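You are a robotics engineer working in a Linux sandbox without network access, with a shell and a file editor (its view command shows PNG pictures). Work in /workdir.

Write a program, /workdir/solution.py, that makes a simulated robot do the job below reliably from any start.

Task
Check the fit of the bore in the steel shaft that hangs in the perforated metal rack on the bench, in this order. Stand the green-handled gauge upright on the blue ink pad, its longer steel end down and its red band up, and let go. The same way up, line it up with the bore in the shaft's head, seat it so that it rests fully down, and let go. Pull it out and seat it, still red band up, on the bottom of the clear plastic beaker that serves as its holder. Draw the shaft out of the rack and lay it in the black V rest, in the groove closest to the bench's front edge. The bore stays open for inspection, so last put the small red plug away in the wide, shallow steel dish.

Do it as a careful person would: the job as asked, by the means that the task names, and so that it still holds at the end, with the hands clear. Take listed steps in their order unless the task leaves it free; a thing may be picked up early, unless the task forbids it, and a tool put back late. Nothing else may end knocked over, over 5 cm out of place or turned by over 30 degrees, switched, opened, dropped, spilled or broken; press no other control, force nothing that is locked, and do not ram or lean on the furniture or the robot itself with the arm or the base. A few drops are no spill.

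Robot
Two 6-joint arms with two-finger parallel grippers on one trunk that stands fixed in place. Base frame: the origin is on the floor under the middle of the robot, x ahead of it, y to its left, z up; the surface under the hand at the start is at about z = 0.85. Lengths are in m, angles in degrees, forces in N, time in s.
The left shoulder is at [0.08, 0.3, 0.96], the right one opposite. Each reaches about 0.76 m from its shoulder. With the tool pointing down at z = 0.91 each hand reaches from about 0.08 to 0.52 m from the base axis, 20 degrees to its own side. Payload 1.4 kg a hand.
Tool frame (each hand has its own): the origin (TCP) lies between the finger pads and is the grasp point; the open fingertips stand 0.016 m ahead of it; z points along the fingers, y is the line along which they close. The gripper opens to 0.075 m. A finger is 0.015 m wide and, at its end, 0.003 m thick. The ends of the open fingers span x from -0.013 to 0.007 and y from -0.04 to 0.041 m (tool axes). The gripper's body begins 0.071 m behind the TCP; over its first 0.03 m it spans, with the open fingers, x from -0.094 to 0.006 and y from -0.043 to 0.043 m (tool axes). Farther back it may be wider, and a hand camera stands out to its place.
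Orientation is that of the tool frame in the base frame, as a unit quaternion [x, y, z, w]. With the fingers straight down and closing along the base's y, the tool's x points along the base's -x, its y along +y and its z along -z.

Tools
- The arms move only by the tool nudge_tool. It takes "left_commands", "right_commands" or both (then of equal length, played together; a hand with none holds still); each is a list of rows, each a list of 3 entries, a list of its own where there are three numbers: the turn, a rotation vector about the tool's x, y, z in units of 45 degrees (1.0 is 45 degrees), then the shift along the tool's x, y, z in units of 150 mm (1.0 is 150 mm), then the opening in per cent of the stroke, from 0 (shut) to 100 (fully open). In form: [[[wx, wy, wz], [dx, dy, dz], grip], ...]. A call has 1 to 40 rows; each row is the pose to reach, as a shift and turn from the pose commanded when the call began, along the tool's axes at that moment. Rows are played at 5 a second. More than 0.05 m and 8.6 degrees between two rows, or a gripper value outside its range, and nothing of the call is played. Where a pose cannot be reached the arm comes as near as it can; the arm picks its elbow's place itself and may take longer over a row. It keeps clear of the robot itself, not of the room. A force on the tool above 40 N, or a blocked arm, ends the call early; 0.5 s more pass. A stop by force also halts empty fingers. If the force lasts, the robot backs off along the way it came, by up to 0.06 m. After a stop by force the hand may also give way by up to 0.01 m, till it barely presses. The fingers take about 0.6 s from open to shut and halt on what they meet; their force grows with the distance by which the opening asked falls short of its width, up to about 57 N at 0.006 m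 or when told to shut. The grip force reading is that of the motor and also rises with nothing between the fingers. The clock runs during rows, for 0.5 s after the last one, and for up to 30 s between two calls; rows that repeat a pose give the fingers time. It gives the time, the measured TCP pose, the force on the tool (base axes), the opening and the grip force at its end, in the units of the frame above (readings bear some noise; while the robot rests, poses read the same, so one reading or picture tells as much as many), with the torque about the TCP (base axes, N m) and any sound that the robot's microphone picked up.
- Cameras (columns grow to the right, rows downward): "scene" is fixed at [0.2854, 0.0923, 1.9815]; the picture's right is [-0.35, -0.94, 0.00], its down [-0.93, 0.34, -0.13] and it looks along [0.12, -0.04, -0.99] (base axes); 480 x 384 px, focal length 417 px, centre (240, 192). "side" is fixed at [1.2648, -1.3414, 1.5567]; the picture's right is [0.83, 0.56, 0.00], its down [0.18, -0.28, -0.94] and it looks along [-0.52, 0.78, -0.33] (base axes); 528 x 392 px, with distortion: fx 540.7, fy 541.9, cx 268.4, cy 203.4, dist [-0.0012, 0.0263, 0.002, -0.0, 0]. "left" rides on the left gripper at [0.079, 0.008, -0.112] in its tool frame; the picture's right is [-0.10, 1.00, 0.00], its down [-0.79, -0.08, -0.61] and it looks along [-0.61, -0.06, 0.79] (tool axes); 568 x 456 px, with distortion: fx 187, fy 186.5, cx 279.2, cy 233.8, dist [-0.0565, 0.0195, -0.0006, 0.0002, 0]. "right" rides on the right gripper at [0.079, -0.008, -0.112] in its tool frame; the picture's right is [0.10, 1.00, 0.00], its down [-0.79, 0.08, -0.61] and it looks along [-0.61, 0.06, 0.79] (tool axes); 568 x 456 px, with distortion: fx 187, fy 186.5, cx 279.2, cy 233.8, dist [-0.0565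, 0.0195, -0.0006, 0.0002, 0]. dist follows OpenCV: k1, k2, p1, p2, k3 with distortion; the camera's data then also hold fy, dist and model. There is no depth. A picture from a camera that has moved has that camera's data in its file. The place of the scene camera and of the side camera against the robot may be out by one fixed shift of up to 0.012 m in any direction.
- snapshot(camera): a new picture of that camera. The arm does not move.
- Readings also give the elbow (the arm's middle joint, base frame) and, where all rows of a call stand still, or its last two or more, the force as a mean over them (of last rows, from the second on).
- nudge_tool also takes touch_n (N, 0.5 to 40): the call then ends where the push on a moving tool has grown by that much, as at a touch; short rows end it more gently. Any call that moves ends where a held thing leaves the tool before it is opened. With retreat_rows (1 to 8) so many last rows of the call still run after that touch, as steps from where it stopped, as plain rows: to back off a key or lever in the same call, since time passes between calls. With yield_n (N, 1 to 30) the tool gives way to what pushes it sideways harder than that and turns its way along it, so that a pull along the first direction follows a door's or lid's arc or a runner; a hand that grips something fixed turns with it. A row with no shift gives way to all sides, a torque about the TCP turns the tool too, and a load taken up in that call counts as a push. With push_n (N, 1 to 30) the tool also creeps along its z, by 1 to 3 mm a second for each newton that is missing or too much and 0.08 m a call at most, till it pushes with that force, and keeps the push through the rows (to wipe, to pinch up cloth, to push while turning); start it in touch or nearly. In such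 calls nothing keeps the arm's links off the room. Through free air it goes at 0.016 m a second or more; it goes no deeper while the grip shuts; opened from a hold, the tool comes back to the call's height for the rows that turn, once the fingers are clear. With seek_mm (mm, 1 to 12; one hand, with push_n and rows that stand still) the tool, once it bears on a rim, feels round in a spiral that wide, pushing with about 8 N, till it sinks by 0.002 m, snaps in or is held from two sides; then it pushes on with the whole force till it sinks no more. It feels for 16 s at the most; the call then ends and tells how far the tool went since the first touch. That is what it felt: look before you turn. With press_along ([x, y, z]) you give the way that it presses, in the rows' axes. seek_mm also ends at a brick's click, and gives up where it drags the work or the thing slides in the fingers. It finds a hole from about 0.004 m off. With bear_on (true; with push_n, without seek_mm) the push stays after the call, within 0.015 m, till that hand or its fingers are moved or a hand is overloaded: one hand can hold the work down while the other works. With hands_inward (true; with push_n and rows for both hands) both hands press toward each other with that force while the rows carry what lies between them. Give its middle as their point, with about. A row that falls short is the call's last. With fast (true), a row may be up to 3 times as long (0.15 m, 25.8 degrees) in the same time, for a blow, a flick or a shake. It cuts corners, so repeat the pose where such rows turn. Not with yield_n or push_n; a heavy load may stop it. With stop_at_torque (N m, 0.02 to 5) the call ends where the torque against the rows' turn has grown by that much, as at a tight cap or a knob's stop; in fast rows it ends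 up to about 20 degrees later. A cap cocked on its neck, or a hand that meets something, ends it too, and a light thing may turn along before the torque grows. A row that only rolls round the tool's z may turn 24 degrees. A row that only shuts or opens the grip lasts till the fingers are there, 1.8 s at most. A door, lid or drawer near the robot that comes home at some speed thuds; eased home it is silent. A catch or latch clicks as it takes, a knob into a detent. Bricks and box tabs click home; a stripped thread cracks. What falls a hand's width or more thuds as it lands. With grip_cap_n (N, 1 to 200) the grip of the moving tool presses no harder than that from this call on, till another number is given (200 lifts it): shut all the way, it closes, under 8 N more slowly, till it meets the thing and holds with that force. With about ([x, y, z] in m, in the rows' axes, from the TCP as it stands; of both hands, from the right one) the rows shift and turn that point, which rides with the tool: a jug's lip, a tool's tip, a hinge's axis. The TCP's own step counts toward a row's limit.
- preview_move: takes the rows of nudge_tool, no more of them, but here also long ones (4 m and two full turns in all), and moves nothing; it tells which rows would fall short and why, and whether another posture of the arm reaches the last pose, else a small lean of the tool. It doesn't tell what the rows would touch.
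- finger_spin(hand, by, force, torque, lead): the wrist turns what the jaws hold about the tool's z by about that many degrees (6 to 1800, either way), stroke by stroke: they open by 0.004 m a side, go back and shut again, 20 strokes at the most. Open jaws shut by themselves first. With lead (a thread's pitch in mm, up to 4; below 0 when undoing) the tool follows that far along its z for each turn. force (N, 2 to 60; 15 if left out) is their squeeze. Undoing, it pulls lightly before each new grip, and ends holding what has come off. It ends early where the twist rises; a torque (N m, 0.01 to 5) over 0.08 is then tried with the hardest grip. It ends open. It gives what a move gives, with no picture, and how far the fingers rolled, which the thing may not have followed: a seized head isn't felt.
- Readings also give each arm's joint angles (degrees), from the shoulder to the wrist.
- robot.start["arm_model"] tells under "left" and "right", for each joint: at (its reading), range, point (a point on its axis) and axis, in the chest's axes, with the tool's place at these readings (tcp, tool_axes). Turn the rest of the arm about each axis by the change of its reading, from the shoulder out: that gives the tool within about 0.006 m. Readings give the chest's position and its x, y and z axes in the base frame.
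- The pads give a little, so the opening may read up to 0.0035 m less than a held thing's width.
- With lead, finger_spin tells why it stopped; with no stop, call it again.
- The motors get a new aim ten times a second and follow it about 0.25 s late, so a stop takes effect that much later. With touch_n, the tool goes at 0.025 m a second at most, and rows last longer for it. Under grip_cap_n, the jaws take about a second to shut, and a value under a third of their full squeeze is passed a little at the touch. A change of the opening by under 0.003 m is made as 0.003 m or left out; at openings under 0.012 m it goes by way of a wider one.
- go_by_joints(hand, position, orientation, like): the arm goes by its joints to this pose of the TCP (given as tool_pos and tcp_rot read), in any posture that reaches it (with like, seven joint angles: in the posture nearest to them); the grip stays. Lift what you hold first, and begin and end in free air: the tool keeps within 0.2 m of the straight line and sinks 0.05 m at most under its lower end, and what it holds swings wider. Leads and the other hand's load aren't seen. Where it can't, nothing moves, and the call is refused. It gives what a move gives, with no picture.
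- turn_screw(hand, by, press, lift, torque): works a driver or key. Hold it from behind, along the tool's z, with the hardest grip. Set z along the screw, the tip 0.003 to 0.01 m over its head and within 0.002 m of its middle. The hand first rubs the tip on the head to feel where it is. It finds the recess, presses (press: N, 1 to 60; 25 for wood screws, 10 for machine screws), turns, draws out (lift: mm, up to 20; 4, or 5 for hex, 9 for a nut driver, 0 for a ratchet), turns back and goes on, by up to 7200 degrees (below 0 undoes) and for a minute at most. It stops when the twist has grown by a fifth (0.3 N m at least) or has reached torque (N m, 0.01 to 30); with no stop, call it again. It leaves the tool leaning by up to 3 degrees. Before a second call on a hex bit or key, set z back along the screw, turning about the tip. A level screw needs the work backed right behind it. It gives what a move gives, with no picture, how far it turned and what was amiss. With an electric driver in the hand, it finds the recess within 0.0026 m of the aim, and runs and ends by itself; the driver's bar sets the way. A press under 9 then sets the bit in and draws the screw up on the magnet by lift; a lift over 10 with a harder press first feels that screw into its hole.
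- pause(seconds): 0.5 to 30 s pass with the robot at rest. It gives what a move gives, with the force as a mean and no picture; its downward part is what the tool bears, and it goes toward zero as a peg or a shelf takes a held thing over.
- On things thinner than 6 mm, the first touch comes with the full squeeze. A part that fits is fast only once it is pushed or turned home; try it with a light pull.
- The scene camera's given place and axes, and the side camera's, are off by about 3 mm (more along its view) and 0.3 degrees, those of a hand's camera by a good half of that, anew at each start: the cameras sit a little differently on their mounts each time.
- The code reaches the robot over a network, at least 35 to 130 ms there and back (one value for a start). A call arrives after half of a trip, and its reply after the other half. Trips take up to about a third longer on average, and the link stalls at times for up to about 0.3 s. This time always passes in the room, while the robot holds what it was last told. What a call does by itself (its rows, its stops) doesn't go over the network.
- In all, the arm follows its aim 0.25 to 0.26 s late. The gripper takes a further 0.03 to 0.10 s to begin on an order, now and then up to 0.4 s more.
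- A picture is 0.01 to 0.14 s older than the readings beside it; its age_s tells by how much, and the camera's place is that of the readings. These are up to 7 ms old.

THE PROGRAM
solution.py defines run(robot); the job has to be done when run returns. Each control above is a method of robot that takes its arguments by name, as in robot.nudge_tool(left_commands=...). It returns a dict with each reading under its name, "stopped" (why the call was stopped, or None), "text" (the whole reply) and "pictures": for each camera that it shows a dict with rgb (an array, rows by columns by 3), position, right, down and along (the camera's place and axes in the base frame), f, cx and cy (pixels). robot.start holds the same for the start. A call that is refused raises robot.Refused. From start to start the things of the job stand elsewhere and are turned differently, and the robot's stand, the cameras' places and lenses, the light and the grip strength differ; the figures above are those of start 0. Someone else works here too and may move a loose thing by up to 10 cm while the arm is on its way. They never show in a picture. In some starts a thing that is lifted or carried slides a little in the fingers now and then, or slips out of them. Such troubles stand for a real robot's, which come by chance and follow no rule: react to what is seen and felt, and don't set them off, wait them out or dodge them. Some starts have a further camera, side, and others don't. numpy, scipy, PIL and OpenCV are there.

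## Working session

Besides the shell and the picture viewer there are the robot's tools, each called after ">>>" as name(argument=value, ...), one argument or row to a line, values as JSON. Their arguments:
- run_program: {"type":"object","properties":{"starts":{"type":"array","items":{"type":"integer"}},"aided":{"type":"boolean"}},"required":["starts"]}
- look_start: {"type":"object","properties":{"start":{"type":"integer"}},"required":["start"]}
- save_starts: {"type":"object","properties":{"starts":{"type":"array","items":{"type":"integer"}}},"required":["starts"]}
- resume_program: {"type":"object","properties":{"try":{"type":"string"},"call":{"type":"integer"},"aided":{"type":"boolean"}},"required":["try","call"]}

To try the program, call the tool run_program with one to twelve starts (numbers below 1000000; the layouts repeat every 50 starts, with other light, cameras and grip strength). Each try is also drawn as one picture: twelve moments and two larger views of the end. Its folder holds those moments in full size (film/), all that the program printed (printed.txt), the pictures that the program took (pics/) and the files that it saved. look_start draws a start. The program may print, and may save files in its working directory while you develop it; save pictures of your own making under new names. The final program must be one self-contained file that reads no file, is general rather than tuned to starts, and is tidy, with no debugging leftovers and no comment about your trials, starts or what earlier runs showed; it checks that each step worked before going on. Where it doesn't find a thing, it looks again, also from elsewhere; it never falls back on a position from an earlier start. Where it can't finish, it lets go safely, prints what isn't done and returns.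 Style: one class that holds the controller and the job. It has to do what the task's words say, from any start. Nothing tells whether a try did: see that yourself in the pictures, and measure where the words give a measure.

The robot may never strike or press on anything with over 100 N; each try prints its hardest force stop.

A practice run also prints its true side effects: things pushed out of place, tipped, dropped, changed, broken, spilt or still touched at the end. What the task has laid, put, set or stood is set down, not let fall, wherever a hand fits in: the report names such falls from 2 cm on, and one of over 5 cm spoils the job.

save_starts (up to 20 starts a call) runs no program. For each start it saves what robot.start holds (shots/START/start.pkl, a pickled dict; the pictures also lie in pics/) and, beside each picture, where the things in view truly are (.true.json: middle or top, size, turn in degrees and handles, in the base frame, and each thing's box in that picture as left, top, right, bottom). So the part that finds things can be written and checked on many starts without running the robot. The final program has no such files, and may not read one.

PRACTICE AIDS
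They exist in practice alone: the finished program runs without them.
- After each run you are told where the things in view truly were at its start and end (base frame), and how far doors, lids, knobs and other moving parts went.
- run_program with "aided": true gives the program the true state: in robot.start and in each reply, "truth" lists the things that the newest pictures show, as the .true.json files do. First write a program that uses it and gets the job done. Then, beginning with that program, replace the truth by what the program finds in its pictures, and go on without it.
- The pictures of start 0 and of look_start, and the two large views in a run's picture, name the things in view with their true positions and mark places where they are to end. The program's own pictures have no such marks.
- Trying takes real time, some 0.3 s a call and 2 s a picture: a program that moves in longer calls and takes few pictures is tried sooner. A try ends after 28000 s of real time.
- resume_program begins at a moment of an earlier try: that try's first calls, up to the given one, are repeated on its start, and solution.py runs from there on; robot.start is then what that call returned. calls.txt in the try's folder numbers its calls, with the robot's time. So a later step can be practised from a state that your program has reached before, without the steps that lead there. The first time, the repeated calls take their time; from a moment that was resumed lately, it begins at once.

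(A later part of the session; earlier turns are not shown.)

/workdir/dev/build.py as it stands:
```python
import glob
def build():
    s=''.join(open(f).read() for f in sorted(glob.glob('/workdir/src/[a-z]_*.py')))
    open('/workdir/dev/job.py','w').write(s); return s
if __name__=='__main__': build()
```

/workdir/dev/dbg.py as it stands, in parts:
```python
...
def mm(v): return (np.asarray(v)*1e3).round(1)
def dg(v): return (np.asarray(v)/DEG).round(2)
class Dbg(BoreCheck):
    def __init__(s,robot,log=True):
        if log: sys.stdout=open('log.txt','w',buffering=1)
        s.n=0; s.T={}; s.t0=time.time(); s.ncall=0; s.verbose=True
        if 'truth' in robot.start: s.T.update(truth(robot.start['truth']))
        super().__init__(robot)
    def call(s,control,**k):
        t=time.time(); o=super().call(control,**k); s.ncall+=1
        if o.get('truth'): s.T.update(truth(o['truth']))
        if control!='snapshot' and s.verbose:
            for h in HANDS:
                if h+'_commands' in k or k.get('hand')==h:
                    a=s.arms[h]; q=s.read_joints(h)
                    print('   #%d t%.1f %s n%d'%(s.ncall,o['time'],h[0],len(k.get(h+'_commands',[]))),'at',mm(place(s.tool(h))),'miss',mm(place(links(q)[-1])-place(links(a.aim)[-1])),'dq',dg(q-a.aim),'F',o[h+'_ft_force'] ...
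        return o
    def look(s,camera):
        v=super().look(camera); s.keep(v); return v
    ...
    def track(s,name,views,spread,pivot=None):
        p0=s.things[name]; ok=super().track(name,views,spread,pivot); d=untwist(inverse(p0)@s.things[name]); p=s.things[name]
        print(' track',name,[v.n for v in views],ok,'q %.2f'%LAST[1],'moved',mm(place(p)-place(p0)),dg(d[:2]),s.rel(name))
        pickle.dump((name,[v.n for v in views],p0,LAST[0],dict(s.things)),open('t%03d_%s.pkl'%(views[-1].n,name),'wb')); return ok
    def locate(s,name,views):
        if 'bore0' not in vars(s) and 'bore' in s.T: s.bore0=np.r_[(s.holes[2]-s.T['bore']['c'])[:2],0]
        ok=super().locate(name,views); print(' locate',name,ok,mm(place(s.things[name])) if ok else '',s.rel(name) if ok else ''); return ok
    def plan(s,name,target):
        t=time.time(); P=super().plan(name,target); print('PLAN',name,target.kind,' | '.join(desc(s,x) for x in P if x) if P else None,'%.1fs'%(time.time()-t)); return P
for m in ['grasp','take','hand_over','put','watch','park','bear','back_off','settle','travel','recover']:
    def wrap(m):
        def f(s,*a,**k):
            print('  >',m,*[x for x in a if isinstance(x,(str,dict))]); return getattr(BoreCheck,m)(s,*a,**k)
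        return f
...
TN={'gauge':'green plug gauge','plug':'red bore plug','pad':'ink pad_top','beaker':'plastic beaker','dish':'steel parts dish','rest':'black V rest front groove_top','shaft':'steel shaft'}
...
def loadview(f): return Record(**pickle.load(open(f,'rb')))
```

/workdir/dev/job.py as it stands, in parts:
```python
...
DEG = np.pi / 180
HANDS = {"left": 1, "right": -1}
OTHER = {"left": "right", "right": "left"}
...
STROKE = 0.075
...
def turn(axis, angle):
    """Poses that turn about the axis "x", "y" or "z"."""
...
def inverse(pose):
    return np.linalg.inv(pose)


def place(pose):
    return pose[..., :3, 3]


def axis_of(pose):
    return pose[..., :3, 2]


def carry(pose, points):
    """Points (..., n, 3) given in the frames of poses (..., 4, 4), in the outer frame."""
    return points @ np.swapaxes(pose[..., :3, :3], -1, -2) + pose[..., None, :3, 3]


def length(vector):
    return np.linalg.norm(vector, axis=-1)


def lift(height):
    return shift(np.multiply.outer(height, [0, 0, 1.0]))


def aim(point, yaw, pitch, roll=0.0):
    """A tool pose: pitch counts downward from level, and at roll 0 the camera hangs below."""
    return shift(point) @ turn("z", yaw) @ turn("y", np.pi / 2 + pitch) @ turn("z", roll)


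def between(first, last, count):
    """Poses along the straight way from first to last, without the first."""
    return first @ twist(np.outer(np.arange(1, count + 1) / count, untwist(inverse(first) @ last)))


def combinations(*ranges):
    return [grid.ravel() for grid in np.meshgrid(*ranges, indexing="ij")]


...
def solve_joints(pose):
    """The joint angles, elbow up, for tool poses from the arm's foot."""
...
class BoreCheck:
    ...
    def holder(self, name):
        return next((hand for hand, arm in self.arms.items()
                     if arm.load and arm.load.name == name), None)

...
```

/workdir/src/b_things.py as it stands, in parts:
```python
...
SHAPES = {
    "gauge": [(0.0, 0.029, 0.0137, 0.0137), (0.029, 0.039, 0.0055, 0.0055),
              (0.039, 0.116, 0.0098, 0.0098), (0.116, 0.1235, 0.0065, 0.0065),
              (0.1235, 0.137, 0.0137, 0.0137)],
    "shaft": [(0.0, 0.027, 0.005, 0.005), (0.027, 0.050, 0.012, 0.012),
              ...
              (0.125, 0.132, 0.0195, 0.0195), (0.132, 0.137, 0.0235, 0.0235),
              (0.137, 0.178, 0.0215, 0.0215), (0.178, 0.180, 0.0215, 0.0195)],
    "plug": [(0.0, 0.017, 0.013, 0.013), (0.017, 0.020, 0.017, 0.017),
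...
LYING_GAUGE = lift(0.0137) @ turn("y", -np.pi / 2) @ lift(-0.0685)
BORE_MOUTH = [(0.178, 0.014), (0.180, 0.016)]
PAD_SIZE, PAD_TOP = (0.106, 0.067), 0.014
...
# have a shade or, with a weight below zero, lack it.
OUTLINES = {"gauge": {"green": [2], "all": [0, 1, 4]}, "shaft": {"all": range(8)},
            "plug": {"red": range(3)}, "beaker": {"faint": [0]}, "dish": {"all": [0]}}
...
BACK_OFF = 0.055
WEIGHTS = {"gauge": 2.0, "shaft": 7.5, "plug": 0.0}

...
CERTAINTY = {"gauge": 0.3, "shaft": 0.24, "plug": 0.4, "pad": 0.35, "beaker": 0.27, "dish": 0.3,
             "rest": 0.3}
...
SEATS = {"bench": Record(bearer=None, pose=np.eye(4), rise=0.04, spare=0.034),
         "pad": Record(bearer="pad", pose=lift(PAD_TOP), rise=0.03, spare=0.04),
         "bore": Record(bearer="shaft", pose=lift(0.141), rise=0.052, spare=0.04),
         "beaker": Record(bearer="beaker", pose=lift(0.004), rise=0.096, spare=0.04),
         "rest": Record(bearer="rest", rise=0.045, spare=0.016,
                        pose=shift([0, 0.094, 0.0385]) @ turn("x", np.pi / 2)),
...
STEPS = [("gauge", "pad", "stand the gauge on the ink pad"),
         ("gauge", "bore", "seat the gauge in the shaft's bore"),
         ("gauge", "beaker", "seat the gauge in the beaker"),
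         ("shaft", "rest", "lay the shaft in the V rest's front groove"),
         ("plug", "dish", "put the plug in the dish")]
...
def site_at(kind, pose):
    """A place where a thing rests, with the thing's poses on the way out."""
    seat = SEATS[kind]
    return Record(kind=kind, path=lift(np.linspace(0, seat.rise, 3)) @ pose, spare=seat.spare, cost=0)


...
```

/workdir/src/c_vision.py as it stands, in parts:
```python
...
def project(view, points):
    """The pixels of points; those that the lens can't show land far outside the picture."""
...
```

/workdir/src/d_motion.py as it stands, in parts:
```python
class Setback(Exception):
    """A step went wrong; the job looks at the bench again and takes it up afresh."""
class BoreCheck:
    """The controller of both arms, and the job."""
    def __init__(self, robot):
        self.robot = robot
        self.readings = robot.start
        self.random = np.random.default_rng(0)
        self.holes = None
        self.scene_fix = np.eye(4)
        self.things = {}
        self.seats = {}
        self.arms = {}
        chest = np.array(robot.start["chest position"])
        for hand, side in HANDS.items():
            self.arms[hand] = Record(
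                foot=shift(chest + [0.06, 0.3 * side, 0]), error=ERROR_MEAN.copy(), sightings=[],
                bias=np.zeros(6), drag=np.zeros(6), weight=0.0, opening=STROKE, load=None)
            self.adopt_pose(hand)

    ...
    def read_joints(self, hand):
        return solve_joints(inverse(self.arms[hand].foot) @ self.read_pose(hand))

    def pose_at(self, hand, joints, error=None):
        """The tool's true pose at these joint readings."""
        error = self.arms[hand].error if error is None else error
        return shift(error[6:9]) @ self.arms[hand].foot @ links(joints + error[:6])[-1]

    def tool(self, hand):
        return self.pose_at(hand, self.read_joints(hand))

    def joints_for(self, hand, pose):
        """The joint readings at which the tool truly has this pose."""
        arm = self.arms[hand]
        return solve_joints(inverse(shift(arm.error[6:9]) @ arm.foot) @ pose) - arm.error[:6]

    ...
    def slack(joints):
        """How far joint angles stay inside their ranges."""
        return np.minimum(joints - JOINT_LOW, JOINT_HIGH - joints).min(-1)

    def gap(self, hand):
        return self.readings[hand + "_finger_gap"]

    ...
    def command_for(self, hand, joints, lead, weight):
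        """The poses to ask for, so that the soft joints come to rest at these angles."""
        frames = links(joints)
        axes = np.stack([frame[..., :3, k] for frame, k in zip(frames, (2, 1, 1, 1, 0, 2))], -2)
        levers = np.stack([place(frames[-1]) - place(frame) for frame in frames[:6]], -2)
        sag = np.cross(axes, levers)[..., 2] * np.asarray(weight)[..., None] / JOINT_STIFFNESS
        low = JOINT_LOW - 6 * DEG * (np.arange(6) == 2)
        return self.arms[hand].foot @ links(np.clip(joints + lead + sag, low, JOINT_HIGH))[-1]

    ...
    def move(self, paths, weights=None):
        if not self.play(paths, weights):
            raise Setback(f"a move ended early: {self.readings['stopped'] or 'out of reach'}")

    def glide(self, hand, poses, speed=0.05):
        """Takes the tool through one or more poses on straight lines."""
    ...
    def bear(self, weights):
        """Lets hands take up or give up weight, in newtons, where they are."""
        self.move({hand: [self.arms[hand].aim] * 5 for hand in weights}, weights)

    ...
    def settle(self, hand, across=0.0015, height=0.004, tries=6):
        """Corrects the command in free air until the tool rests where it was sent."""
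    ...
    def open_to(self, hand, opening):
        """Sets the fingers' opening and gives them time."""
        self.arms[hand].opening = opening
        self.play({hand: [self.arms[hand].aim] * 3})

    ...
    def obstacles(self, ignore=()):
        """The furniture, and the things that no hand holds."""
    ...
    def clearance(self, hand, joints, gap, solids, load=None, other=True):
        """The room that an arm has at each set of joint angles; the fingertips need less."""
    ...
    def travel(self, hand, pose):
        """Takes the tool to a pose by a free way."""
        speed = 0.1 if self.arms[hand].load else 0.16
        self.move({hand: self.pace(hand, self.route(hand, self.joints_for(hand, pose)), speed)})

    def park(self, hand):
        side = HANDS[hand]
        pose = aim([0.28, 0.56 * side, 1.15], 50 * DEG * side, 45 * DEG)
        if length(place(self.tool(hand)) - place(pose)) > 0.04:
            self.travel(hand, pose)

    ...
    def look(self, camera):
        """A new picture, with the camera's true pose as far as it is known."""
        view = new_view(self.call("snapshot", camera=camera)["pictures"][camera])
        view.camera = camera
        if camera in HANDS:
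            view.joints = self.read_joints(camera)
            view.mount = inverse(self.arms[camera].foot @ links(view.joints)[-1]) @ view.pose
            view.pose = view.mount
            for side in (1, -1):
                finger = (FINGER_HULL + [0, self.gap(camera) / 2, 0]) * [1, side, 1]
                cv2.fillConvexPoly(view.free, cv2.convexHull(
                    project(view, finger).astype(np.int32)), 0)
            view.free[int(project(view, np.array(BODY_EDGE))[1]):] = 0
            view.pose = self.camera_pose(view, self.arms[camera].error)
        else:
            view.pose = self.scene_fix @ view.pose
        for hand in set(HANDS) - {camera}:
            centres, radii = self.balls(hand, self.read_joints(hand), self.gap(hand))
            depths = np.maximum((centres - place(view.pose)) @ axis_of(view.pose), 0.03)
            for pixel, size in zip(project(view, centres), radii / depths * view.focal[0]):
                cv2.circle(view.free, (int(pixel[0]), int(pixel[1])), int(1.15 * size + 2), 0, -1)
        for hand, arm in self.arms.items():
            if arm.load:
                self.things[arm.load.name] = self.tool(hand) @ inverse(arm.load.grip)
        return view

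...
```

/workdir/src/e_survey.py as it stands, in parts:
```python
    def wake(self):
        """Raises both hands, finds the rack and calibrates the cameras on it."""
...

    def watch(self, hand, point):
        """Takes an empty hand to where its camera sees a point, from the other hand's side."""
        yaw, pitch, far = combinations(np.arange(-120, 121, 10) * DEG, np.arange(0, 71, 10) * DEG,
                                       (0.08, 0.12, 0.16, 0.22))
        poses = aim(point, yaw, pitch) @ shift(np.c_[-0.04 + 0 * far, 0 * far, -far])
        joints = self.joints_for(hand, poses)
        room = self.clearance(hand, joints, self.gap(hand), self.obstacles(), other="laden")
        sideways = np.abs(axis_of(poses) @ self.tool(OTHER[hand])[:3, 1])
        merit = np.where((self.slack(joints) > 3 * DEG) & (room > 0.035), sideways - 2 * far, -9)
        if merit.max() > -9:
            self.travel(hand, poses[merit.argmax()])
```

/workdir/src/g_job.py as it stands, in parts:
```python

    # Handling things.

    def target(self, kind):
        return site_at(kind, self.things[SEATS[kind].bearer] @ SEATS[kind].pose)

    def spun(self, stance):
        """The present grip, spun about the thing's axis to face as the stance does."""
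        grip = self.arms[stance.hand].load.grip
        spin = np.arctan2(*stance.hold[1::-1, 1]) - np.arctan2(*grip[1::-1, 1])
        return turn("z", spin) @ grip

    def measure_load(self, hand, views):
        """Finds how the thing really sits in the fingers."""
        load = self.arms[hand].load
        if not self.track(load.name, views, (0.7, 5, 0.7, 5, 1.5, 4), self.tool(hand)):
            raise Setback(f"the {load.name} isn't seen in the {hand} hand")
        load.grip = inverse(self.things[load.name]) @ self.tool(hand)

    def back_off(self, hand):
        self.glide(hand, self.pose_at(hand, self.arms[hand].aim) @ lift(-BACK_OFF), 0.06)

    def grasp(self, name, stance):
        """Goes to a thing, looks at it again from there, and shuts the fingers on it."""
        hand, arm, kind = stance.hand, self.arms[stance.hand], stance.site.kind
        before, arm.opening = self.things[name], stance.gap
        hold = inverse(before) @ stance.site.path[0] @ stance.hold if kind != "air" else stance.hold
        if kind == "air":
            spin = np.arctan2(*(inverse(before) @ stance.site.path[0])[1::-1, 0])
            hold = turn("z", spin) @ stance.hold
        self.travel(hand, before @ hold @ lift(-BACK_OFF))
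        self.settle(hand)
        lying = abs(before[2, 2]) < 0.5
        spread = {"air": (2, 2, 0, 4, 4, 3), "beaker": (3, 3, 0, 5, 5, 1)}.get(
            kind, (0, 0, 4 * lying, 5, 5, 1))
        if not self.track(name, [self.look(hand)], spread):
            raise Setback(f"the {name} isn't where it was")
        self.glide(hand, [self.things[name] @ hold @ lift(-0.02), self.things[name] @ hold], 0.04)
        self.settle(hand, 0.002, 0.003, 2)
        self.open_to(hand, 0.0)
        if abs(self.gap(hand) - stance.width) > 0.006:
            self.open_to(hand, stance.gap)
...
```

View /workdir/v/a.png

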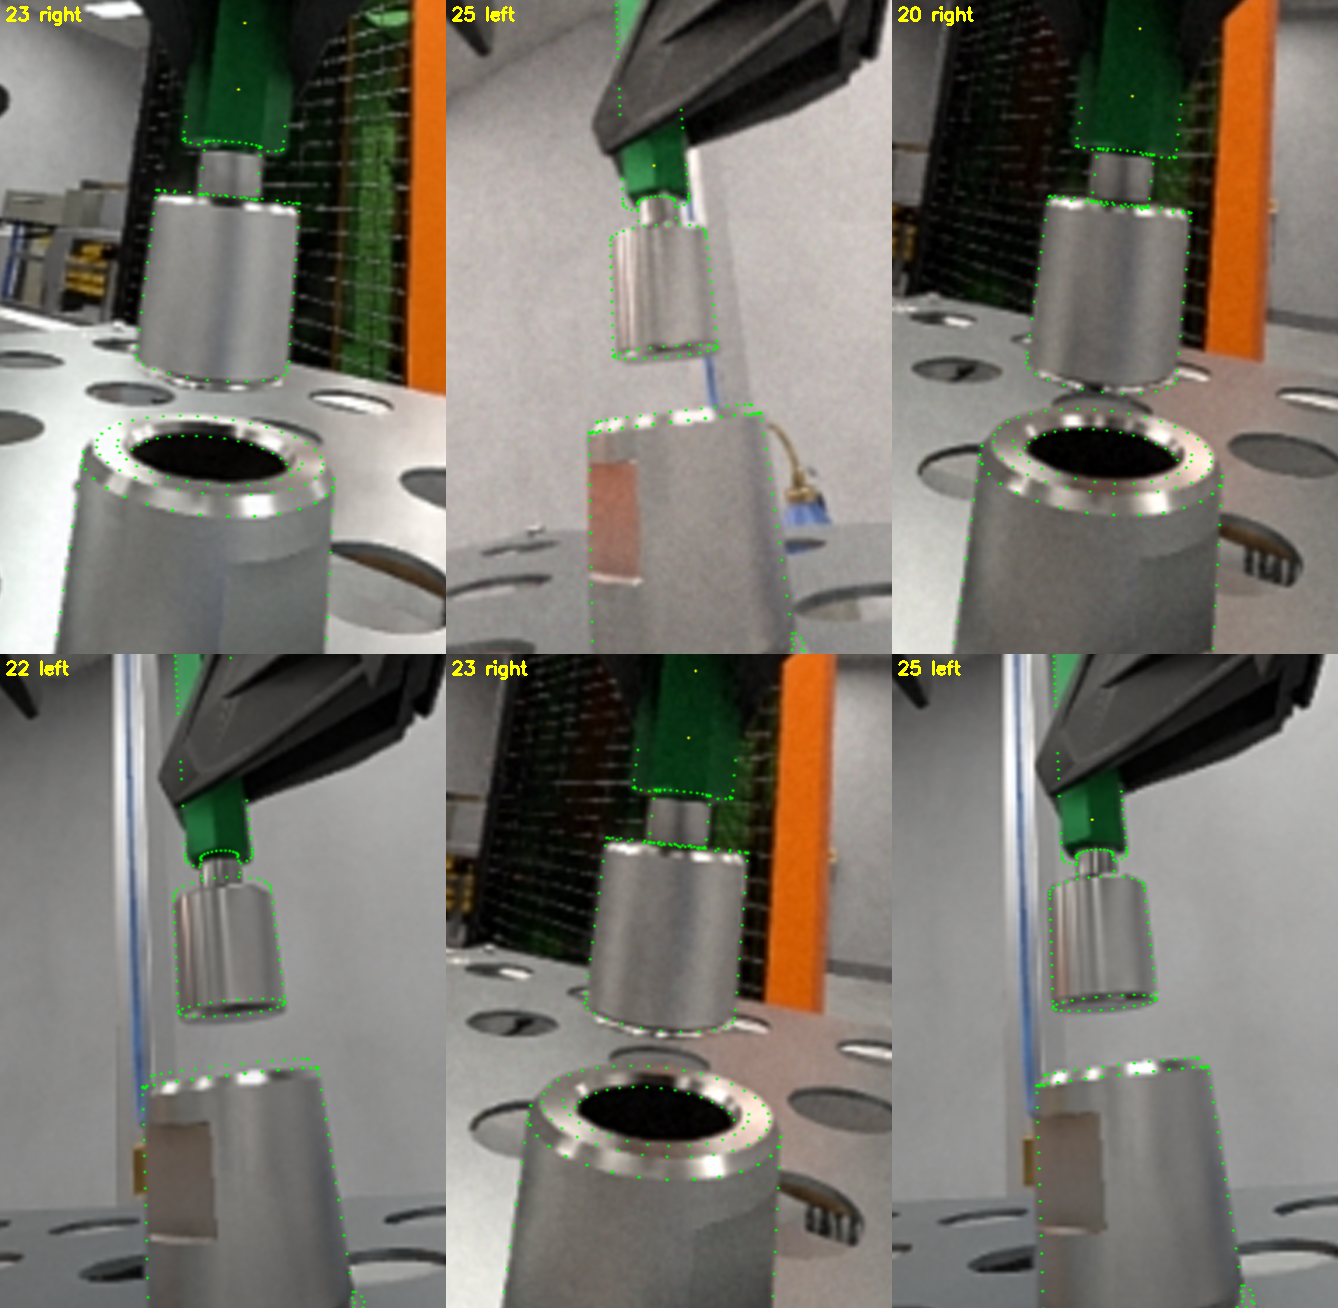

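```bash
cd /workdir; export OMP_NUM_THREADS=1 OPENBLAS_NUM_THREADS=1; python - <<'E'
def sub(p,a,b):
    s=open(p).read(); assert s.count(a)==1,(p,a,s.count(a)); open(p,'w').write(s.replace(a,b))
B='src/b_things.py'
sub(B,'''    "gauge": [(0.0, 0.029, 0.0137, 0.0137), (0.029, 0.039, 0.0055, 0.0055),
              (0.039, 0.116, 0.0098, 0.0098), (0.116, 0.1235, 0.0065, 0.0065),
              (0.1235, 0.137, 0.0137, 0.0137)],''','''    "gauge": [(0.0, 0.0015, 0.012, 0.0137), (0.0015, 0.029, 0.0137, 0.0137),
              (0.029, 0.039, 0.0055, 0.0055), (0.039, 0.116, 0.0098, 0.0098),
              (0.116, 0.1235, 0.0065, 0.0065), (0.1235, 0.137, 0.0137, 0.0137)],''')
sub(B,'{"green": [2], "all": [0, 1, 4]}','{"green": [3], "all": [0, 1, 2, 5]}')
sub(B,'(0.137, 0.178, 0.0215, 0.0215), (0.178, 0.180, 0.0215, 0.0195)]','(0.137, 0.177, 0.0215, 0.0215), (0.177, 0.1795, 0.0215, 0.0195)]')
sub(B,'BORE_MOUTH = [(0.178, 0.014), (0.180, 0.016)]','BORE_MOUTH = [(0.177, 0.014), (0.1795, 0.016)]')
sub(B,'WEIGHTS = {"gauge": 2.0, "shaft": 7.5, "plug": 0.0}','''
# What things weigh in newtons, and where along their axis.
WEIGHTS = {"gauge": (2.6, 0.06), "shaft": (7.5, 0.117), "plug": (0.0, 0.015)}''')
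D='src/d_motion.py'
sub(D,'''                bias=np.zeros(6), drag=np.zeros(6), weight=0.0, opening=STROKE, load=None)''','''                bias=np.zeros(6), drag=np.zeros(6), weight=0.0, centre=np.eye(4), opening=STROKE,
                load=None)''')
sub(D,'''        levers = np.stack([place(frames[-1]) - place(frame) for frame in frames[:6]], -2)''','''        centre = place(frames[-1] @ self.arms[hand].centre)
        levers = np.stack([centre - place(frame) for frame in frames[:6]], -2)''')
sub(D,'''            view.pose = view.mount
''','''            view.pose = self.arms[camera].mount = view.mount
''')
S='src/e_survey.py'
s=open(S).read(); i=s.index('    def watch(')
s=s[:i]+'''    def anchor(self, view, name):
        """Corrects a view's pose so that it shows a thing just where that is known to be."""
        pose = self.things[name]
        if not self.track(name, [view], (0.1, 0.1, 0, 4, 4, 3)):
            return False
        view.pose = pose @ inverse(self.things[name]) @ view.pose
        self.things[name] = pose
        return True

    def watch(self, hand, point, dips, along):
        """Takes an empty hand to where its camera looks down on a point, best along a line."""
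        yaw, dip, far, roll, aside = combinations(
            np.arange(-150, 151, 10) * DEG, np.multiply(dips, DEG), (0.12, 0.15, 0.19, 0.24),
            np.arange(-180, 1, 30) * DEG, (-32 * DEG, -18 * DEG))
        cameras = aim(point, yaw, dip, roll) @ lift(-far) @ turn("x", aside)
        poses = cameras @ inverse(self.arms[hand].mount)
        joints = self.joints_for(hand, poses)
        merit = np.abs(axis_of(aim(point, yaw, 0)) @ along) - 2 * far
        order = np.argsort(-merit)
        order = order[self.slack(joints[order]) > 4 * DEG]
        room = self.clearance(hand, joints[order], self.gap(hand), self.obstacles(), other="laden")
        if (room > 0.035).any():
            self.travel(hand, poses[order[room > 0.035][0]])
'''
open(S,'w').write(s)
open('src/g_job.py','w').write('''
    # Handling things.

    def target(self, kind):
        return site_at(kind, self.things[SEATS[kind].bearer] @ SEATS[kind].pose)

    def spun(self, stance):
        """The present grip, spun about the thing's axis to face as the stance does."""
        grip = self.arms[stance.hand].load.grip
        spin = np.arctan2(*stance.hold[1::-1, 1]) - np.arctan2(*grip[1::-1, 1])
        return turn("z", spin) @ grip

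    def measure_load(self, hand, views):
        """Finds how the thing really sits in the fingers."""
        load = self.arms[hand].load
        if not self.track(load.name, views, (0.7, 5, 0.7, 5, 1.5, 4), self.tool(hand)):
            raise Setback(f"the {load.name} isn't seen in the {hand} hand")
        load.grip = inverse(self.things[load.name]) @ self.tool(hand)

    def slide(self, hand, poses, stride, limit):
        """Takes a laden tool up or down through poses, stride by stride, by the way it has made.

        Where it sticks the push grows, up to a limit in newtons; False if that isn't enough.
        """
        arm = self.arms[hand]
        poses = np.vstack([between(first, last, 40) for first, last in zip(poses, poses[1:])])
        way = np.sign(poses[-1, 2, 3] - poses[0, 2, 3])
        marks, weight, push = way * poses[:, 2, 3], WEIGHTS[arm.load.name][0], 0.0
        done = way * self.tool(hand)[2, 3]
        while marks[-1] - done > 0.003 and push <= limit:
            arm.aim = self.read_joints(hand)
            goal = poses[min(np.searchsorted(marks, done + stride), len(poses) - 1)]
            path = self.joints_for(hand, between(self.tool(hand), goal, 3))
            self.move({hand: np.vstack([path, path[-1]])}, {hand: weight + way * push})
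            gain = way * self.tool(hand)[2, 3] - done
            push, done = (push + 0.8 if gain < 0.003 else push / 2), done + max(gain, 0)
        return push <= limit

    def back_off(self, hand):
        self.glide(hand, self.pose_at(hand, self.arms[hand].aim) @ lift(-BACK_OFF), 0.06)

    def grasp(self, name, stance):
        """Goes to a thing, looks at it again from there, and shuts the fingers on it."""
        hand, arm, kind = stance.hand, self.arms[stance.hand], stance.site.kind
        before, arm.opening = self.things[name], stance.gap
        hold = turn("z", np.arctan2(*(inverse(before) @ stance.site.path[0])[1::-1, 0])) @ stance.hold
        self.travel(hand, before @ hold @ lift(-BACK_OFF))
        self.settle(hand)
        lying = abs(before[2, 2]) < 0.5
        spread = {"air": (2, 2, 0, 4, 4, 3), "beaker": (3, 3, 0, 5, 5, 1)}.get(
            kind, (0, 0, 4 * lying, 5, 5, 1))
        if not self.track(name, [self.look(hand)], spread):
            raise Setback(f"the {name} isn't where it was")
        self.glide(hand, [self.things[name] @ hold @ lift(-0.02), self.things[name] @ hold], 0.04)
        self.settle(hand, 0.002, 0.003, 2)
        self.open_to(hand, 0.0)
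        if abs(self.gap(hand) - stance.width) > 0.006:
            self.open_to(hand, stance.gap)
            self.back_off(hand)
            raise Setback(f"the fingers missed the {name}")
        pose = inverse(self.tool(hand)) @ self.things[name]
        pose[1, 3] = 0
        arm.load = Record(name=name, grip=inverse(pose), width=stance.width, lean=stance.lean)
        arm.centre = pose @ lift(WEIGHTS[name][1])

    def take(self, name, stance):
        """Takes a thing from where it rests and lifts it clear."""
        hand = stance.hand
        self.park(OTHER[hand])
        self.grasp(name, stance)
        self.bear({hand: WEIGHTS[name][0]})
        way_out = stance.site.path @ inverse(stance.site.path[0]) @ self.tool(hand)
        if not self.slide(hand, way_out, 0.02, 4):
            raise Setback(f"the {name} doesn't come free")
        self.seats[name] = None
        self.measure_load(hand, [self.look(hand)])

    def hand_over(self, name, giving, taking):
        """Passes a thing from one hand to the other."""
        giver, taker = giving.hand, taking.hand
        self.travel(giver, giving.site.path[0] @ self.spun(giving))
        self.settle(giver)
        self.measure_load(giver, [self.look(giver), self.look("scene")])
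        self.grasp(name, taking)
        self.bear({giver: 0.0, taker: WEIGHTS[name][0]})
        self.arms[giver].load = None
        self.open_to(giver, giving.gap)
        self.back_off(giver)
        self.park(giver)
        self.measure_load(taker, [self.look(taker)])

    def line_up(self, name, stance):
        """Brings a held thing over its seat, until the pictures show it in line."""
        hand, kind = stance.hand, stance.site.kind
        bearer, tight = SEATS[kind].bearer, kind == "bore"
        above = lift(np.array([0.03, 0.015, 0.0])) @ stance.site.path[-1] @ self.spun(stance)
        self.travel(hand, above[np.argmax(self.slack(self.joints_for(hand, above)) > 0)])
        if tight:
            self.watch(OTHER[hand], place(stance.site.path[-1]), (15, 25), self.tool(hand)[:3, 1])
        for attempt in range(5):
            self.settle(hand, 0.001 if tight else 0.003)
            views = [self.look(hand), self.look(OTHER[hand] if tight else "scene")]
            if tight:
                self.track(bearer, views[:1], (0, 0, 0, 2, 2, 2))
                views = views[:1 + self.anchor(views[1], bearer)]
            elif not self.track(bearer, views, (0, 0, 2 * (kind == "pad"), 4, 4, 0)):
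                raise Setback(f"the {bearer} isn't where it was")
            self.measure_load(hand, views)
            path = self.target(kind).path
            off = inverse(path[-1]) @ self.things[name]
            if (attempt and length(off[:2, 3]) < (0.0015 if tight else 0.005)
                    and off[2, 2] > np.cos(1.5 * DEG)):
                break
            self.glide(hand, path[-1] @ self.spun(stance))

    def put(self, name, stance):
        """Lines a held thing up over its seat, sets it down and lets go."""
        self.line_up(name, stance)
        self.set_down(name, stance)

    def set_down(self, name, stance):
        hand, arm, kind = stance.hand, self.arms[stance.hand], stance.site.kind
        path = self.target(kind).path
        if not self.slide(hand, path[::-1] @ self.spun(stance), 0.01 if kind == "bore" else 0.02, 5):
            raise Setback(f"the {name} doesn't go down")
        self.bear({hand: -1.0})
        self.look(hand)
        self.bear({hand: 0.0})
        self.things[name], self.seats[name], arm.load = path[0], kind, None
        self.open_to(hand, stance.gap)
        self.back_off(hand)
        views = [self.look(hand), self.look("scene")]
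        if not self.track(name, views, (0, 0, 0, 4, 4, 3)):
            raise Setback(f"the {name} isn't seen in its place")

    def bring(self, name, kind):
        """Brings a thing to a seat."""
        if not self.holder(name):
            self.take(name, self.plan(name, self.target(kind))[0])
        stances = self.plan(name, self.target(kind))
        if len(stances) == 4:
            self.hand_over(name, *stances[1:3])
            stances = self.plan(name, self.target(kind))
        self.put(name, stances[-1])

    def work(self):
        views = self.wake()
        for name in CERTAINTY:
            self.locate(name, views)
        for name, kind, words in STEPS:
            self.bring(name, kind)
        for hand in HANDS:
            self.park(hand)
''')
G='dev/dbg.py'
sub(G,'''        if control!='snapshot' and s.verbose:''','''        if s.verbose:
            s.data.append((s.ncall,control,{h:(solve_joints(inverse(a.foot)@a.command),s.read_joints(h),s.readings[h+'_ft_force'],s.readings[h+'_ft_torque'],a.aim,a.weight,a.load and a.load.name,place(a.centre)) for h,a in s.arms.items()}))
            pickle.dump(s.data,open('data.pkl','wb'))
        if control!='snapshot' and s.verbose:''')
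sub(G,"s.ncall=0;","s.ncall=0; s.data=[];")
sub(G,"'gap %.1f'%(1e3*s.gap(h)),","'gap %.1f w%.1f'%(1e3*s.gap(h),a.weight),s.held(h),")
sub(G,"    def look(s,camera):",'''    def held(s,h):
        l=s.arms[h].load; t=l and s.T.get(TN[l.name])
        return '' if not t else 'T%s/%s'%(mm(t['c']+s.bore0).astype(int),t.get('tilt'))
    def mark(s,what,args):
        d={k:v for k,v in vars(s).items() if k not in('robot','readings','data')}
        pickle.dump((d,what,args),open('s%03d_%s.pkl'%(s.ncall,what),'wb'))
    def restore(s,run,n,what):
        import glob
        d,what,args=pickle.load(open(glob.glob('/workdir/runs/%s/s%03d_%s.pkl'%(run,n,what))[0],'rb')); vars(s).update(d); return args
    def look(s,camera):''')
sub(G,"['grasp','take','hand_over','put','watch','park','bear','back_off','settle','travel','recover']","['bring','grasp','take','hand_over','line_up','set_down','slide','watch','bear','recover']")
sub(G,"""            print('  >',m,*[x for x in a if isinstance(x,(str,dict))]); return""","""            if m in('bring','take','hand_over','line_up','set_down','recover'): s.mark(m,a)
            print('  >',m,*[x for x in a if isinstance(x,(str,dict))]); return""")
sub(G,"""'dq',dg(q-a.aim),'F',o[h+'_ft_force'],""","""'dq',dg(q-a.aim).round(1),""")
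sub(G,""",[v for kk,v in o.items() if 'reach' in kk] or '','%.1fs'%(time.time()-t))""",""",[v for kk,v in o.items() if 'reach' in kk] or '')""")
E
python dev/build.py; cat > dev/t_watch.py <<'E'
from show import *
import glob
for run,n in [('012_start21',20),('012_start3',20)]:
    v=loadview(glob.glob('/workdir/runs/%s/v%03d_*.pkl'%(run,n))[0]); o=loadview(glob.glob('/workdir/runs/%s/v%03d_*.pkl'%(run,n+2))[0])
    class R: start=v.read
    J=BoreCheck(R); J.holes=v.holes; J.things=v.things
    for h in HANDS: J.arms[h].load=v.loads[h]
    J.arms['left'].mount=o.mount
    def tr(h,p):
        c=p@o.mount; print(dg(J.joints_for(h,p)),mm(place(p)),mm(place(c)),mm(place(J.things['shaft']@lift(0.19))))
        o.pose=c; print(project(o,carry(J.things['shaft'],np.array([[0,0,.14],[0,0,.18],[0,0,.22],[0,0,.3]]))))
    J.travel=tr; t=time.time()
    J.watch('left',place(J.things['shaft']@lift(0.193)),(15,25),J.tool('right')[:3,1]); print(time.time()-t)
E
cd dev; python t_watch.py
```

```text
[ -3.58  41.34  54.43  29.48  46.3  -69.49] [ 613.1  116.5 1080.7] [ 491.8  156.  1131.3] [ 602.5   24.1 1048. ]
[[327.5345 119.1655]
 [291.7581 118.8756]
 [249.09   118.9839]
 [136.4777 120.9384]]
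0.06705737113952637
[-20.4   20.04  98.71 -10.67  41.84  99.69] [ 568.    27.2 1068.9] [ 591.6  158.8 1100.2] [ 654.4  -13.7 1048. ]
[[224.52   119.2641]
 [264.6617 118.8863]
 [309.5285 118.9783]
 [414.2207 120.7466]]
0.03439927101135254
```

```bash
cd /workdir; python - <<'E'
def sub(p,a,b):
    s=open(p).read(); assert s.count(a)==1,(p,a,s.count(a)); open(p,'w').write(s.replace(a,b))
sub('src/g_job.py','''        self.line_up(name, stance)
''','''        self.line_up(name, stance)
        self.park(OTHER[stance.hand])
''')
E
python dev/build.py
```

```text
(no output)
```

>>> run_program(
  starts=[21,3],
  aided=true,
)

```text
start 21: the program ran to its end; ended at 196 s after 93 calls; force stops 0; side effects: plug gauge is still touched; picture: runs/013_start21/film.png
truly, at the start (base frame, m): green plug gauge middle [0.397, -0.02, 0.863], turned -90.0 degrees; ink pad top [0.396, -0.201, 0.864], turned 94.0 degrees; shaft bore at A4 top [0.6, 0.032, 0.999], turned -90.0 degrees; beaker top [0.511, -0.166, 0.854], turned -31.0 degrees; steel shaft middle [0.6, 0.032, 0.948], turned -16.0 degrees; black V rest front groove top [0.56, -0.3, 0.868], turned -90.0 degrees; red bore plug middle [0.412, 0.03, 0.867], turned -166.0 degrees; steel parts dish middle [0.439, 0.178, 0.871], turned 177.0 degrees; ink pad middle [0.36, -0.203, 0.858], turned 94.0 degrees; plastic beaker middle [0.511, -0.166, 0.893], turned -31.0 degrees; right bench drawer middle [0.433, -0.429, 0.74], slid to 0.0 (shut 0.0, open 0.34); leak tester start button middle [0.56, 0.528, 0.886], slid to -0.0 (shut 0.0, open 0.004); leak tester power switch middle [0.557, 0.577, 0.879], turned to 0.0 degrees (shut 0.0, open 90.0); route card middle [0.61, -0.65, 0.85], turned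 -86.0 degrees
truly, at the end (base frame, m): green plug gauge middle [0.601, 0.034, 1.072], turned -150.0 degrees; ink pad top [0.396, -0.201, 0.864], turned 94.0 degrees; shaft bore at A4 top [0.601, 0.033, 0.999], turned -90.0 degrees; beaker top [0.511, -0.166, 0.854], turned -31.0 degrees; steel shaft middle [0.601, 0.033, 0.948], turned -16.0 degrees; black V rest front groove top [0.56, -0.3, 0.868], turned -90.0 degrees; red bore plug middle [0.412, 0.03, 0.867], turned -166.0 degrees; steel parts dish middle [0.439, 0.178, 0.871], turned 177.0 degrees; plastic beaker middle [0.511, -0.166, 0.893], turned -31.0 degrees; ink pad middle [0.36, -0.203, 0.858], turned 94.0 degrees; leak tester start button middle [0.56, 0.528, 0.886], slid to -0.0 (shut 0.0, open 0.004); leak tester power switch middle [0.557, 0.577, 0.879], turned to 0.0 degrees (shut 0.0, open 90.0); clamp wedge bolt middle [0.77, 0.39, 1.138], slid to 0.0 (shut 0.0, open 0.072); wire brush middle [0.96, 0.1, 0.87], turned -87.0 degrees; laser marker door middle [0.64, 0.759, 1.061], turned to 0.0 degrees (shut 0.0, open 115.0); inspection stamp middle [0.855, -0.255, 0.887], turned -90.0 degrees
truly, parts that move: right bench drawer slides from 0 (shut) to 340 (open) mm: 0 at the start, 0 to 0 on the way, 0 at the end; leak tester start button slides from 0 (shut) to 4 (open) mm: -0 at the start, -0 to -0 on the way, -0 at the end; leak tester power switch turns from 0 (shut) to 90 (open) degrees: 0 at the start, 0 to 0 on the way, 0 at the end; clamp wedge bolt slides from 0 (shut) to 72 (open) mm: 0 at the start, 0 to 0 on the way, 0 at the end; laser marker door turns from 0 (shut) to 115 (open) degrees: 0 at the start, 0 to 0 on the way, 0 at the end; red sealing clamp turns from 0 (shut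) to 100 (open) degrees: 100 at the start, 100 to 100 on the way, 100 at the end

start 3: the program ran to its end; ended at 145 s after 66 calls; force stops 0; side effects: plug gauge is still touched; picture: runs/013_start3/film.png
truly, at the start (base frame, m): green plug gauge middle [0.447, -0.07, 0.863], turned -90.0 degrees; ink pad top [0.377, -0.42, 0.864], turned -74.0 degrees; shaft bore at A4 top [0.65, -0.018, 0.999], turned -90.0 degrees; beaker top [0.352, -0.235, 0.854], turned 178.0 degrees; steel shaft middle [0.65, -0.018, 0.948], turned -16.0 degrees; black V rest front groove top [0.61, -0.35, 0.868], turned -90.0 degrees; red bore plug middle [0.432, 0.012, 0.867], turned 112.0 degrees; steel parts dish middle [0.399, 0.203, 0.871], turned 21.0 degrees; plastic beaker middle [0.352, -0.235, 0.893], turned 178.0 degrees; ink pad middle [0.412, -0.41, 0.858], turned -74.0 degrees; left bench drawer middle [0.483, 0.42, 0.74], slid to 0.0 (shut 0.0, open 0.34); right bench drawer middle [0.483, -0.479, 0.74], slid to 0.0 (shut 0.0, open 0.34); leak tester start button middle [0.61, 0.478, 0.886], slid to -0.0 (shut 0.0, open 0.004); leak tester power switch middle [0.607, 0.527, 0.879], turned to 0.0 degrees (shut 0.0, open 90.0)
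truly, at the end (base frame, m): green plug gauge middle [0.377, -0.42, 0.963], turned 132.0 degrees; ink pad top [0.377, -0.42, 0.864], turned -74.0 degrees; shaft bore at A4 top [0.65, -0.018, 0.999], turned -90.0 degrees; beaker top [0.352, -0.235, 0.854], turned 178.0 degrees; steel shaft middle [0.65, -0.018, 0.948], turned -16.0 degrees; black V rest front groove top [0.61, -0.35, 0.868], turned -90.0 degrees; red bore plug middle [0.432, 0.012, 0.867], turned 112.0 degrees; steel parts dish middle [0.399, 0.203, 0.871], turned 21.0 degrees; ink pad middle [0.412, -0.41, 0.858], turned -74.0 degrees; plastic beaker middle [0.352, -0.235, 0.893], turned 178.0 degrees; right bench drawer middle [0.483, -0.479, 0.74], slid to 0.0 (shut 0.0, open 0.34); route card middle [0.66, -0.7, 0.85], turned -86.0 degrees; leak tester power switch middle [0.607, 0.527, 0.879], turned to 0.0 degrees (shut 0.0, open 90.0); leak tester start button middle [0.61, 0.478, 0.886], slid to -0.0 (shut 0.0, open 0.004); laser marker door middle [0.69, 0.709, 1.061], turned to 0.0 degrees (shut 0.0, open 115.0)
truly, parts that move: left bench drawer slides from 0 (shut) to 340 (open) mm: 0 at the start, 0 to 0 on the way, 0 at the end; right bench drawer slides from 0 (shut) to 340 (open) mm: 0 at the start, 0 to 0 on the way, 0 at the end; leak tester start button slides from 0 (shut) to 4 (open) mm: -0 at the start, -0 to -0 on the way, -0 at the end; leak tester power switch turns from 0 (shut) to 90 (open) degrees: 0 at the start, 0 to 0 on the way, 0 at the end; laser marker door turns from 0 (shut) to 115 (open) degrees: 0 at the start, 0 to 0 on the way, 0 at the end; clamp wedge bolt slides from 0 (shut) to 72 (open) mm: 0 at the start, 0 to 0 on the way, 0 at the end; red sealing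 clamp turns from 0 (shut) to 100 (open) degrees: 100 at the start, 100 to 100 on the way, 100 at the end
```

```bash
cd /workdir; cut -c1-200 runs/013_start21/log.txt | sed -n '/PLAN gauge bore/,$p' | grep -v "^  File\|^    [a-z~^]" | tail -62; echo; tail -32 runs/013_start3/log.txt | cut -c1-200
```

```text
PLAN gauge bore r:pad g 67 l  20 p 20 q5  38 q6  16 | r:bore g 67 l  20 p 20 q5   0 q6  -2 1.1s
  > take gauge
  > grasp gauge
   #59 t136.5 r n33 at [ 347.9 -200.   950.7] miss [-0.3  0.7  1.9] dq [-0.  -0.5 -0.2  0.7 -0.4  0.3] gap 58.3 w0.0   
   #60 look 18 right
 track gauge [18] True q 0.52 moved [ 1.3 -0.2 -0.6] [0. 0.] err [ 0.7  1.1 -1.2] tilt 0.0 true 0
   #61 t139.6 r n11 at [ 398.7 -211.7  927.6] miss [-1.5 -0.8 -1.9] dq [-0.  -0.1  0.   0.8 -0.   0.2] gap 58.3 w0.0   
   #62 t141.2 r n3 at [ 399.6 -211.6  927.8] miss [-0.6 -0.7 -1.7] dq [ 0.   0.2  0.   0.2  0.1 -0.1] gap 17.8 w0.0   
  > bear {'right': 2.6}
   #63 t142.7 r n5 at [ 400.9 -210.6  929.2] miss [ 0.6  0.2 -0.3] dq [ 0.   0.3  0.  -0.5  0.  -0.3] gap 17.8 w2.6 T[ 402 -210  933]/0  
  > slide right
   #64 t144.1 r n4 at [ 400.  -211.   949.2] miss [-0.8 -0.3 -0.2] dq [ 0.  -0.2  0.2  0.   0.   0. ] gap 17.8 w2.6 T[ 401 -210  953]/0  
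   #65 t145.4 r n4 at [ 400.1 -211.9  958.4] miss [-0.8 -1.2 -0.8] dq [-0.1 -0.2  0.2  0.  -0.  -0. ] gap 17.8 w2.6 T[ 401 -210  962]/0  
   #66 look 19 right
 track gauge [19] True q 0.52 moved [-3.8  1.6 -0.3] [ 0.98 -0.09] err [-2.7 -0.8 -1. ] tilt 0.7 true 0
PLAN gauge bore r:bore g 66 l  20 p 19 q5   0 q6  -2 0.5s
  > line_up gauge
   #67 t152.7 r n27 at [ 604.6   23.3 1146.8] miss [ 0.3 -0.9 -0.1] dq [-0.1  0.2 -0.4  0.4 -0.1  0.1] gap 17.8 w2.6 T[ 605   23 1149]/0  
  > watch left
   #68 t160.3 l n35 at [ 529.8   26.8 1063.8] miss [-0.2  0.3 -0.2] dq [-0.  -0.1  0.2 -0.2 -0.2 -0. ] gap 75.0 w0.0   
   #69 look 20 right
   #70 look 21 left
 track shaft [20] True q 0.42 moved [-0.8 -0.8  3.8] [0. 0.] err [-0.6 -0.7  3.8] tilt 0.0 true 0
 track shaft [21] True q 0.52 moved [ 2.3  1.8 -0.2] [ 0.01 -0.01] err [1.7 1.  3.5] tilt 0.0 true 0
 track gauge [20, 21] True q 0.42 moved [2.2 1.1 1.3] [-1.8   0.34] err [-1.6 -1.5  2.1] tilt 1.9 true 0
   #71 t162.7 r n6 at [ 603.8   23.5 1112.7] miss [ 0.9  0.1 -6.7] dq [-0.1  0.2  0.7 -0.3 -0.3  0. ] gap 17.8 w2.6 T[ 604   24 1113]/2  
   #72 t163.7 r n2 at [ 603.1   23.4 1115.1] miss [ 0.1  0.  -4.3] dq [-0.   0.2  0.3  0.1 -0.1 -0. ] gap 17.8 w2.6 T[ 603   23 1116]/2  
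   #73 t164.6 r n2 at [ 603.2   23.6 1123.9] miss [0.2 0.2 4.6] dq [-0.  -0.1 -0.5 -0.1 -0.  -0. ] gap 17.8 w2.6 T[ 603   24 1124]/1  
   #74 t165.6 r n2 at [ 602.2   23.2 1119. ] miss [-0.8 -0.2 -0.4] dq [ 0.  -0.2  0.3 -0.   0.  -0. ] gap 17.8 w2.6 T[ 602   23 1120]/2  
   #75 look 22 right
   #76 look 23 left
 track shaft [22] True q 0.48 moved [-0.5 -0.4  0. ] [0. 0.] err [-1.  -1.2  3.8] tilt 0.0 true 0
 track shaft [23] True q 0.48 moved [ 2.7  2.1 -0.3] [ 0.   -0.01] err [1.7 1.  3.5] tilt 0.0 true 0
 track gauge [22, 23] True q 0.45 moved [-0.8 -0.7 -0.5] [ 0.35 -0.39] err [-1.6 -1.7  2.4] tilt 0.6 true 2
   #77 t173.8 l n35 at [ 279.   558.9 1152.1] miss [-1. -1.  2.] dq [-0.1 -0.3 -0.2  0.2 -0.2  0. ] gap 75.0 w0.0   
  > set_down gauge
  > slide right
   #78 t175.2 r n4 at [ 603.6   24.3 1106. ] miss [ 0.9  0.6 -3.4] dq [-0.   0.5 -0.4  0.3 -0.1  0. ] gap 17.8 w2.6 T[ 603   24 1106]/2  
   #79 t176.5 r n4 at [ 603.7   24.7 1098.7] miss [0.9 0.9 2.9] dq [ 0.   0.4 -1.1  0.5 -0.1 -0.1] gap 17.8 w2.6 T[ 604   25 1099]/1  
   #80 t177.9 r n4 at [ 603.8   24.5 1091.2] miss [1.  0.7 2.5] dq [-0.   0.  -0.2 -0.4 -0.1 -0.2] gap 17.8 w2.6 T[ 603   25 1092]/1  
   #81 t179.5 r n4 at [ 603.9   24.6 1087.8] miss [1.1 0.8 7. ] dq [ 0.   0.  -1.   0.1  0.1 -0. ] gap 17.8 w2.6 T[ 603   25 1088]/1  
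   #82 t180.9 r n4 at [ 602.7   24.6 1087.1] miss [-0.1  0.8  9.6] dq [ 0.1 -0.4 -0.7 -0.1  0.1 -0. ] gap 17.8 w2.6 T[ 602   25 1088]/1  
   #83 t182.2 r n4 at [ 603.7   24.4 1086. ] miss [0.9 0.6 9.1] dq [ 0.1 -0.2 -0.7 -0.2  0.2 -0. ] gap 17.8 w1.8 T[ 603   25 1088]/1  
   #84 t183.6 r n4 at [ 603.6   24.8 1085.5] miss [0.8 1.  9.9] dq [ 0.1 -0.4 -0.4 -0.6  0.2  0.1] gap 17.8 w1.0 T[ 603   25 1088]/1  
   #85 t185.0 r n4 at [ 603.1   24.2 1084.1] miss [0.3 0.4 9.2] dq [ 0.1 -0.6 -0.1 -0.8  0.2 -0. ] gap 17.8 w0.2 T[ 602   25 1088]/1  
   #86 t186.4 r n4 at [ 603.7   22.7 1078.8] miss [ 0.9 -1.   5.2] dq [-0.  -0.4  0.3 -0.8  0.3  0. ] gap 17.8 w-0.6 T[ 602   25 1082]/1  
   #87 t187.7 r n4 at [ 603.6   24.1 1074.4] miss [0.7 0.4 6. ] dq [ 0.  -0.4  0.2 -0.9  0.1  0. ] gap 17.8 w1.0 T[ 603   25 1077]/1  
   #88 t189.1 r n4 at [ 603.8   23.9 1072.9] miss [0.9 0.2 5.1] dq [ 0.  -0.4  0.3 -1.1  0.2 -0. ] gap 17.8 w1.8 T[ 603   25 1075]/1  
   #89 t190.4 r n4 at [ 603.5   24.3 1072.4] miss [0.6 0.6 4.6] dq [ 0.1 -0.3  0.2 -0.8  0.2  0. ] gap 17.8 w1.0 T[ 603   25 1075]/1  
   #90 t191.8 r n4 at [ 603.9   24.2 1071.9] miss [1.1 0.5 4.1] dq [ 0.  -0.1 -0.  -0.7  0.2  0. ] gap 17.8 w0.2 T[ 603   25 1075]/1  
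   #91 t193.1 r n4 at [ 604.1   23.9 1071.5] miss [1.3 0.2 3.7] dq [-0.  -0.1 -0.  -0.6  0.1  0.1] gap 17.8 w-0.6 T[ 603   25 1075]/1  
   #92 t194.5 r n4 at [ 604.4   23.7 1071.4] miss [ 1.6 -0.   3.6] dq [-0.   0.1 -0.4 -0.2  0.2  0. ] gap 17.8 w-1.4 T[ 603   25 1075]/1  
   #93 t195.9 r n4 at [ 604.5   23.8 1069.2] miss [1.7 0.1 1.3] dq [-0.   0.1 -0.  -0.6  0.2  0. ] gap 17.8 w-2.2 T[ 603   25 1073]/1  
Traceback (most recent call last):
job.Setback: the gauge doesn't go down


PLAN gauge bore r:pad g 67 l  20 p 20 q5  42 q6  23 | r:bore g 67 l  20 p 20 q5   1 q6   3 0.8s
  > take gauge
  > grasp gauge
   #58 t135.7 r n32 at [ 348.7 -373.8  949.8] miss [0.3 0.8 1.2] dq [ 0.2 -0.2 -0.   0.   0.  -0. ] gap 58.4 w0.0   
   #59 look 18 right
 track gauge [18] True q 0.55 moved [0.8 0.4 0.3] [0. 0.] err [ 0.   0.2 -0.6] tilt 0.0 true 0
   #60 t138.8 r n11 at [ 379.4 -415.1  927. ] miss [-2.  -0.4 -3.1] dq [-0.   0.2  0.2  0.2  0.2  0.2] gap 58.4 w0.0   
   #61 t139.7 r n2 at [ 381.7 -414.7  929.4] miss [ 0.3 -0.  -0.6] dq [-0.1  0.1  0.2 -0.5 -0.2 -0.2] gap 58.4 w0.0   
   #62 t141.1 r n3 at [ 382.  -415.3  930.3] miss [ 0.6 -0.6  0.3] dq [-0.1  0.2 -0.1 -0.2 -0.1 -0.4] gap 18.0 w0.0   
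  > bear {'right': 2.6}
   #63 t142.6 r n5 at [ 382.7 -415.4  931.3] miss [ 1.3 -0.7  1.3] dq [-0.2  0.  -0.2 -0.1 -0.4 -0.4] gap 18.0 w2.6 T[ 384 -414  933]/1  
  > slide right
   #64 t144.0 r n4 at [ 382.5 -415.4  952.5] miss [-0.2 -0.   0.9] dq [ 0.  -0.2  0.  -0.   0.1 -0.2] gap 18.0 w2.6 T[ 383 -415  954]/1  
   #65 t145.3 r n4 at [ 381.8 -415.6  961.3] miss [-0.9 -0.2 -0.1] dq [-0.  -0.2  0.2 -0.1  0.  -0.2] gap 18.0 w2.6 T[ 382 -415  963]/1  
   #66 look 19 right
 track gauge [19] True q 0.54 moved [-0.9  1.6  0.4] [-0.78  1.18] err [-2.5  2.5 -0.3] tilt 1.5 true 1
PLAN gauge bore None 1.3s
Traceback (most recent call last):
  File "solution.py", line 6, in run
    try: J.work()
         ~~~~~~^^
  File "/workdir/dev/job.py", line 1368, in work
    self.bring(name, kind)
    ~~~~~~~~~~^^^^^^^^^^^^
  File "/workdir/dev/dbg.py", line 68, in f
    print('  >',m,*[x for x in a if isinstance(x,(str,dict))]); return getattr(BoreCheck,m)(s,*a,**k)
                                                                       ~~~~~~~~~~~~~~~~~~~~^^^^^^^^^^
  File "/workdir/dev/job.py", line 1358, in bring
    if len(stances) == 4:
       ~~~^^^^^^^^^
TypeError: object of type 'NoneType' has no len()
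```

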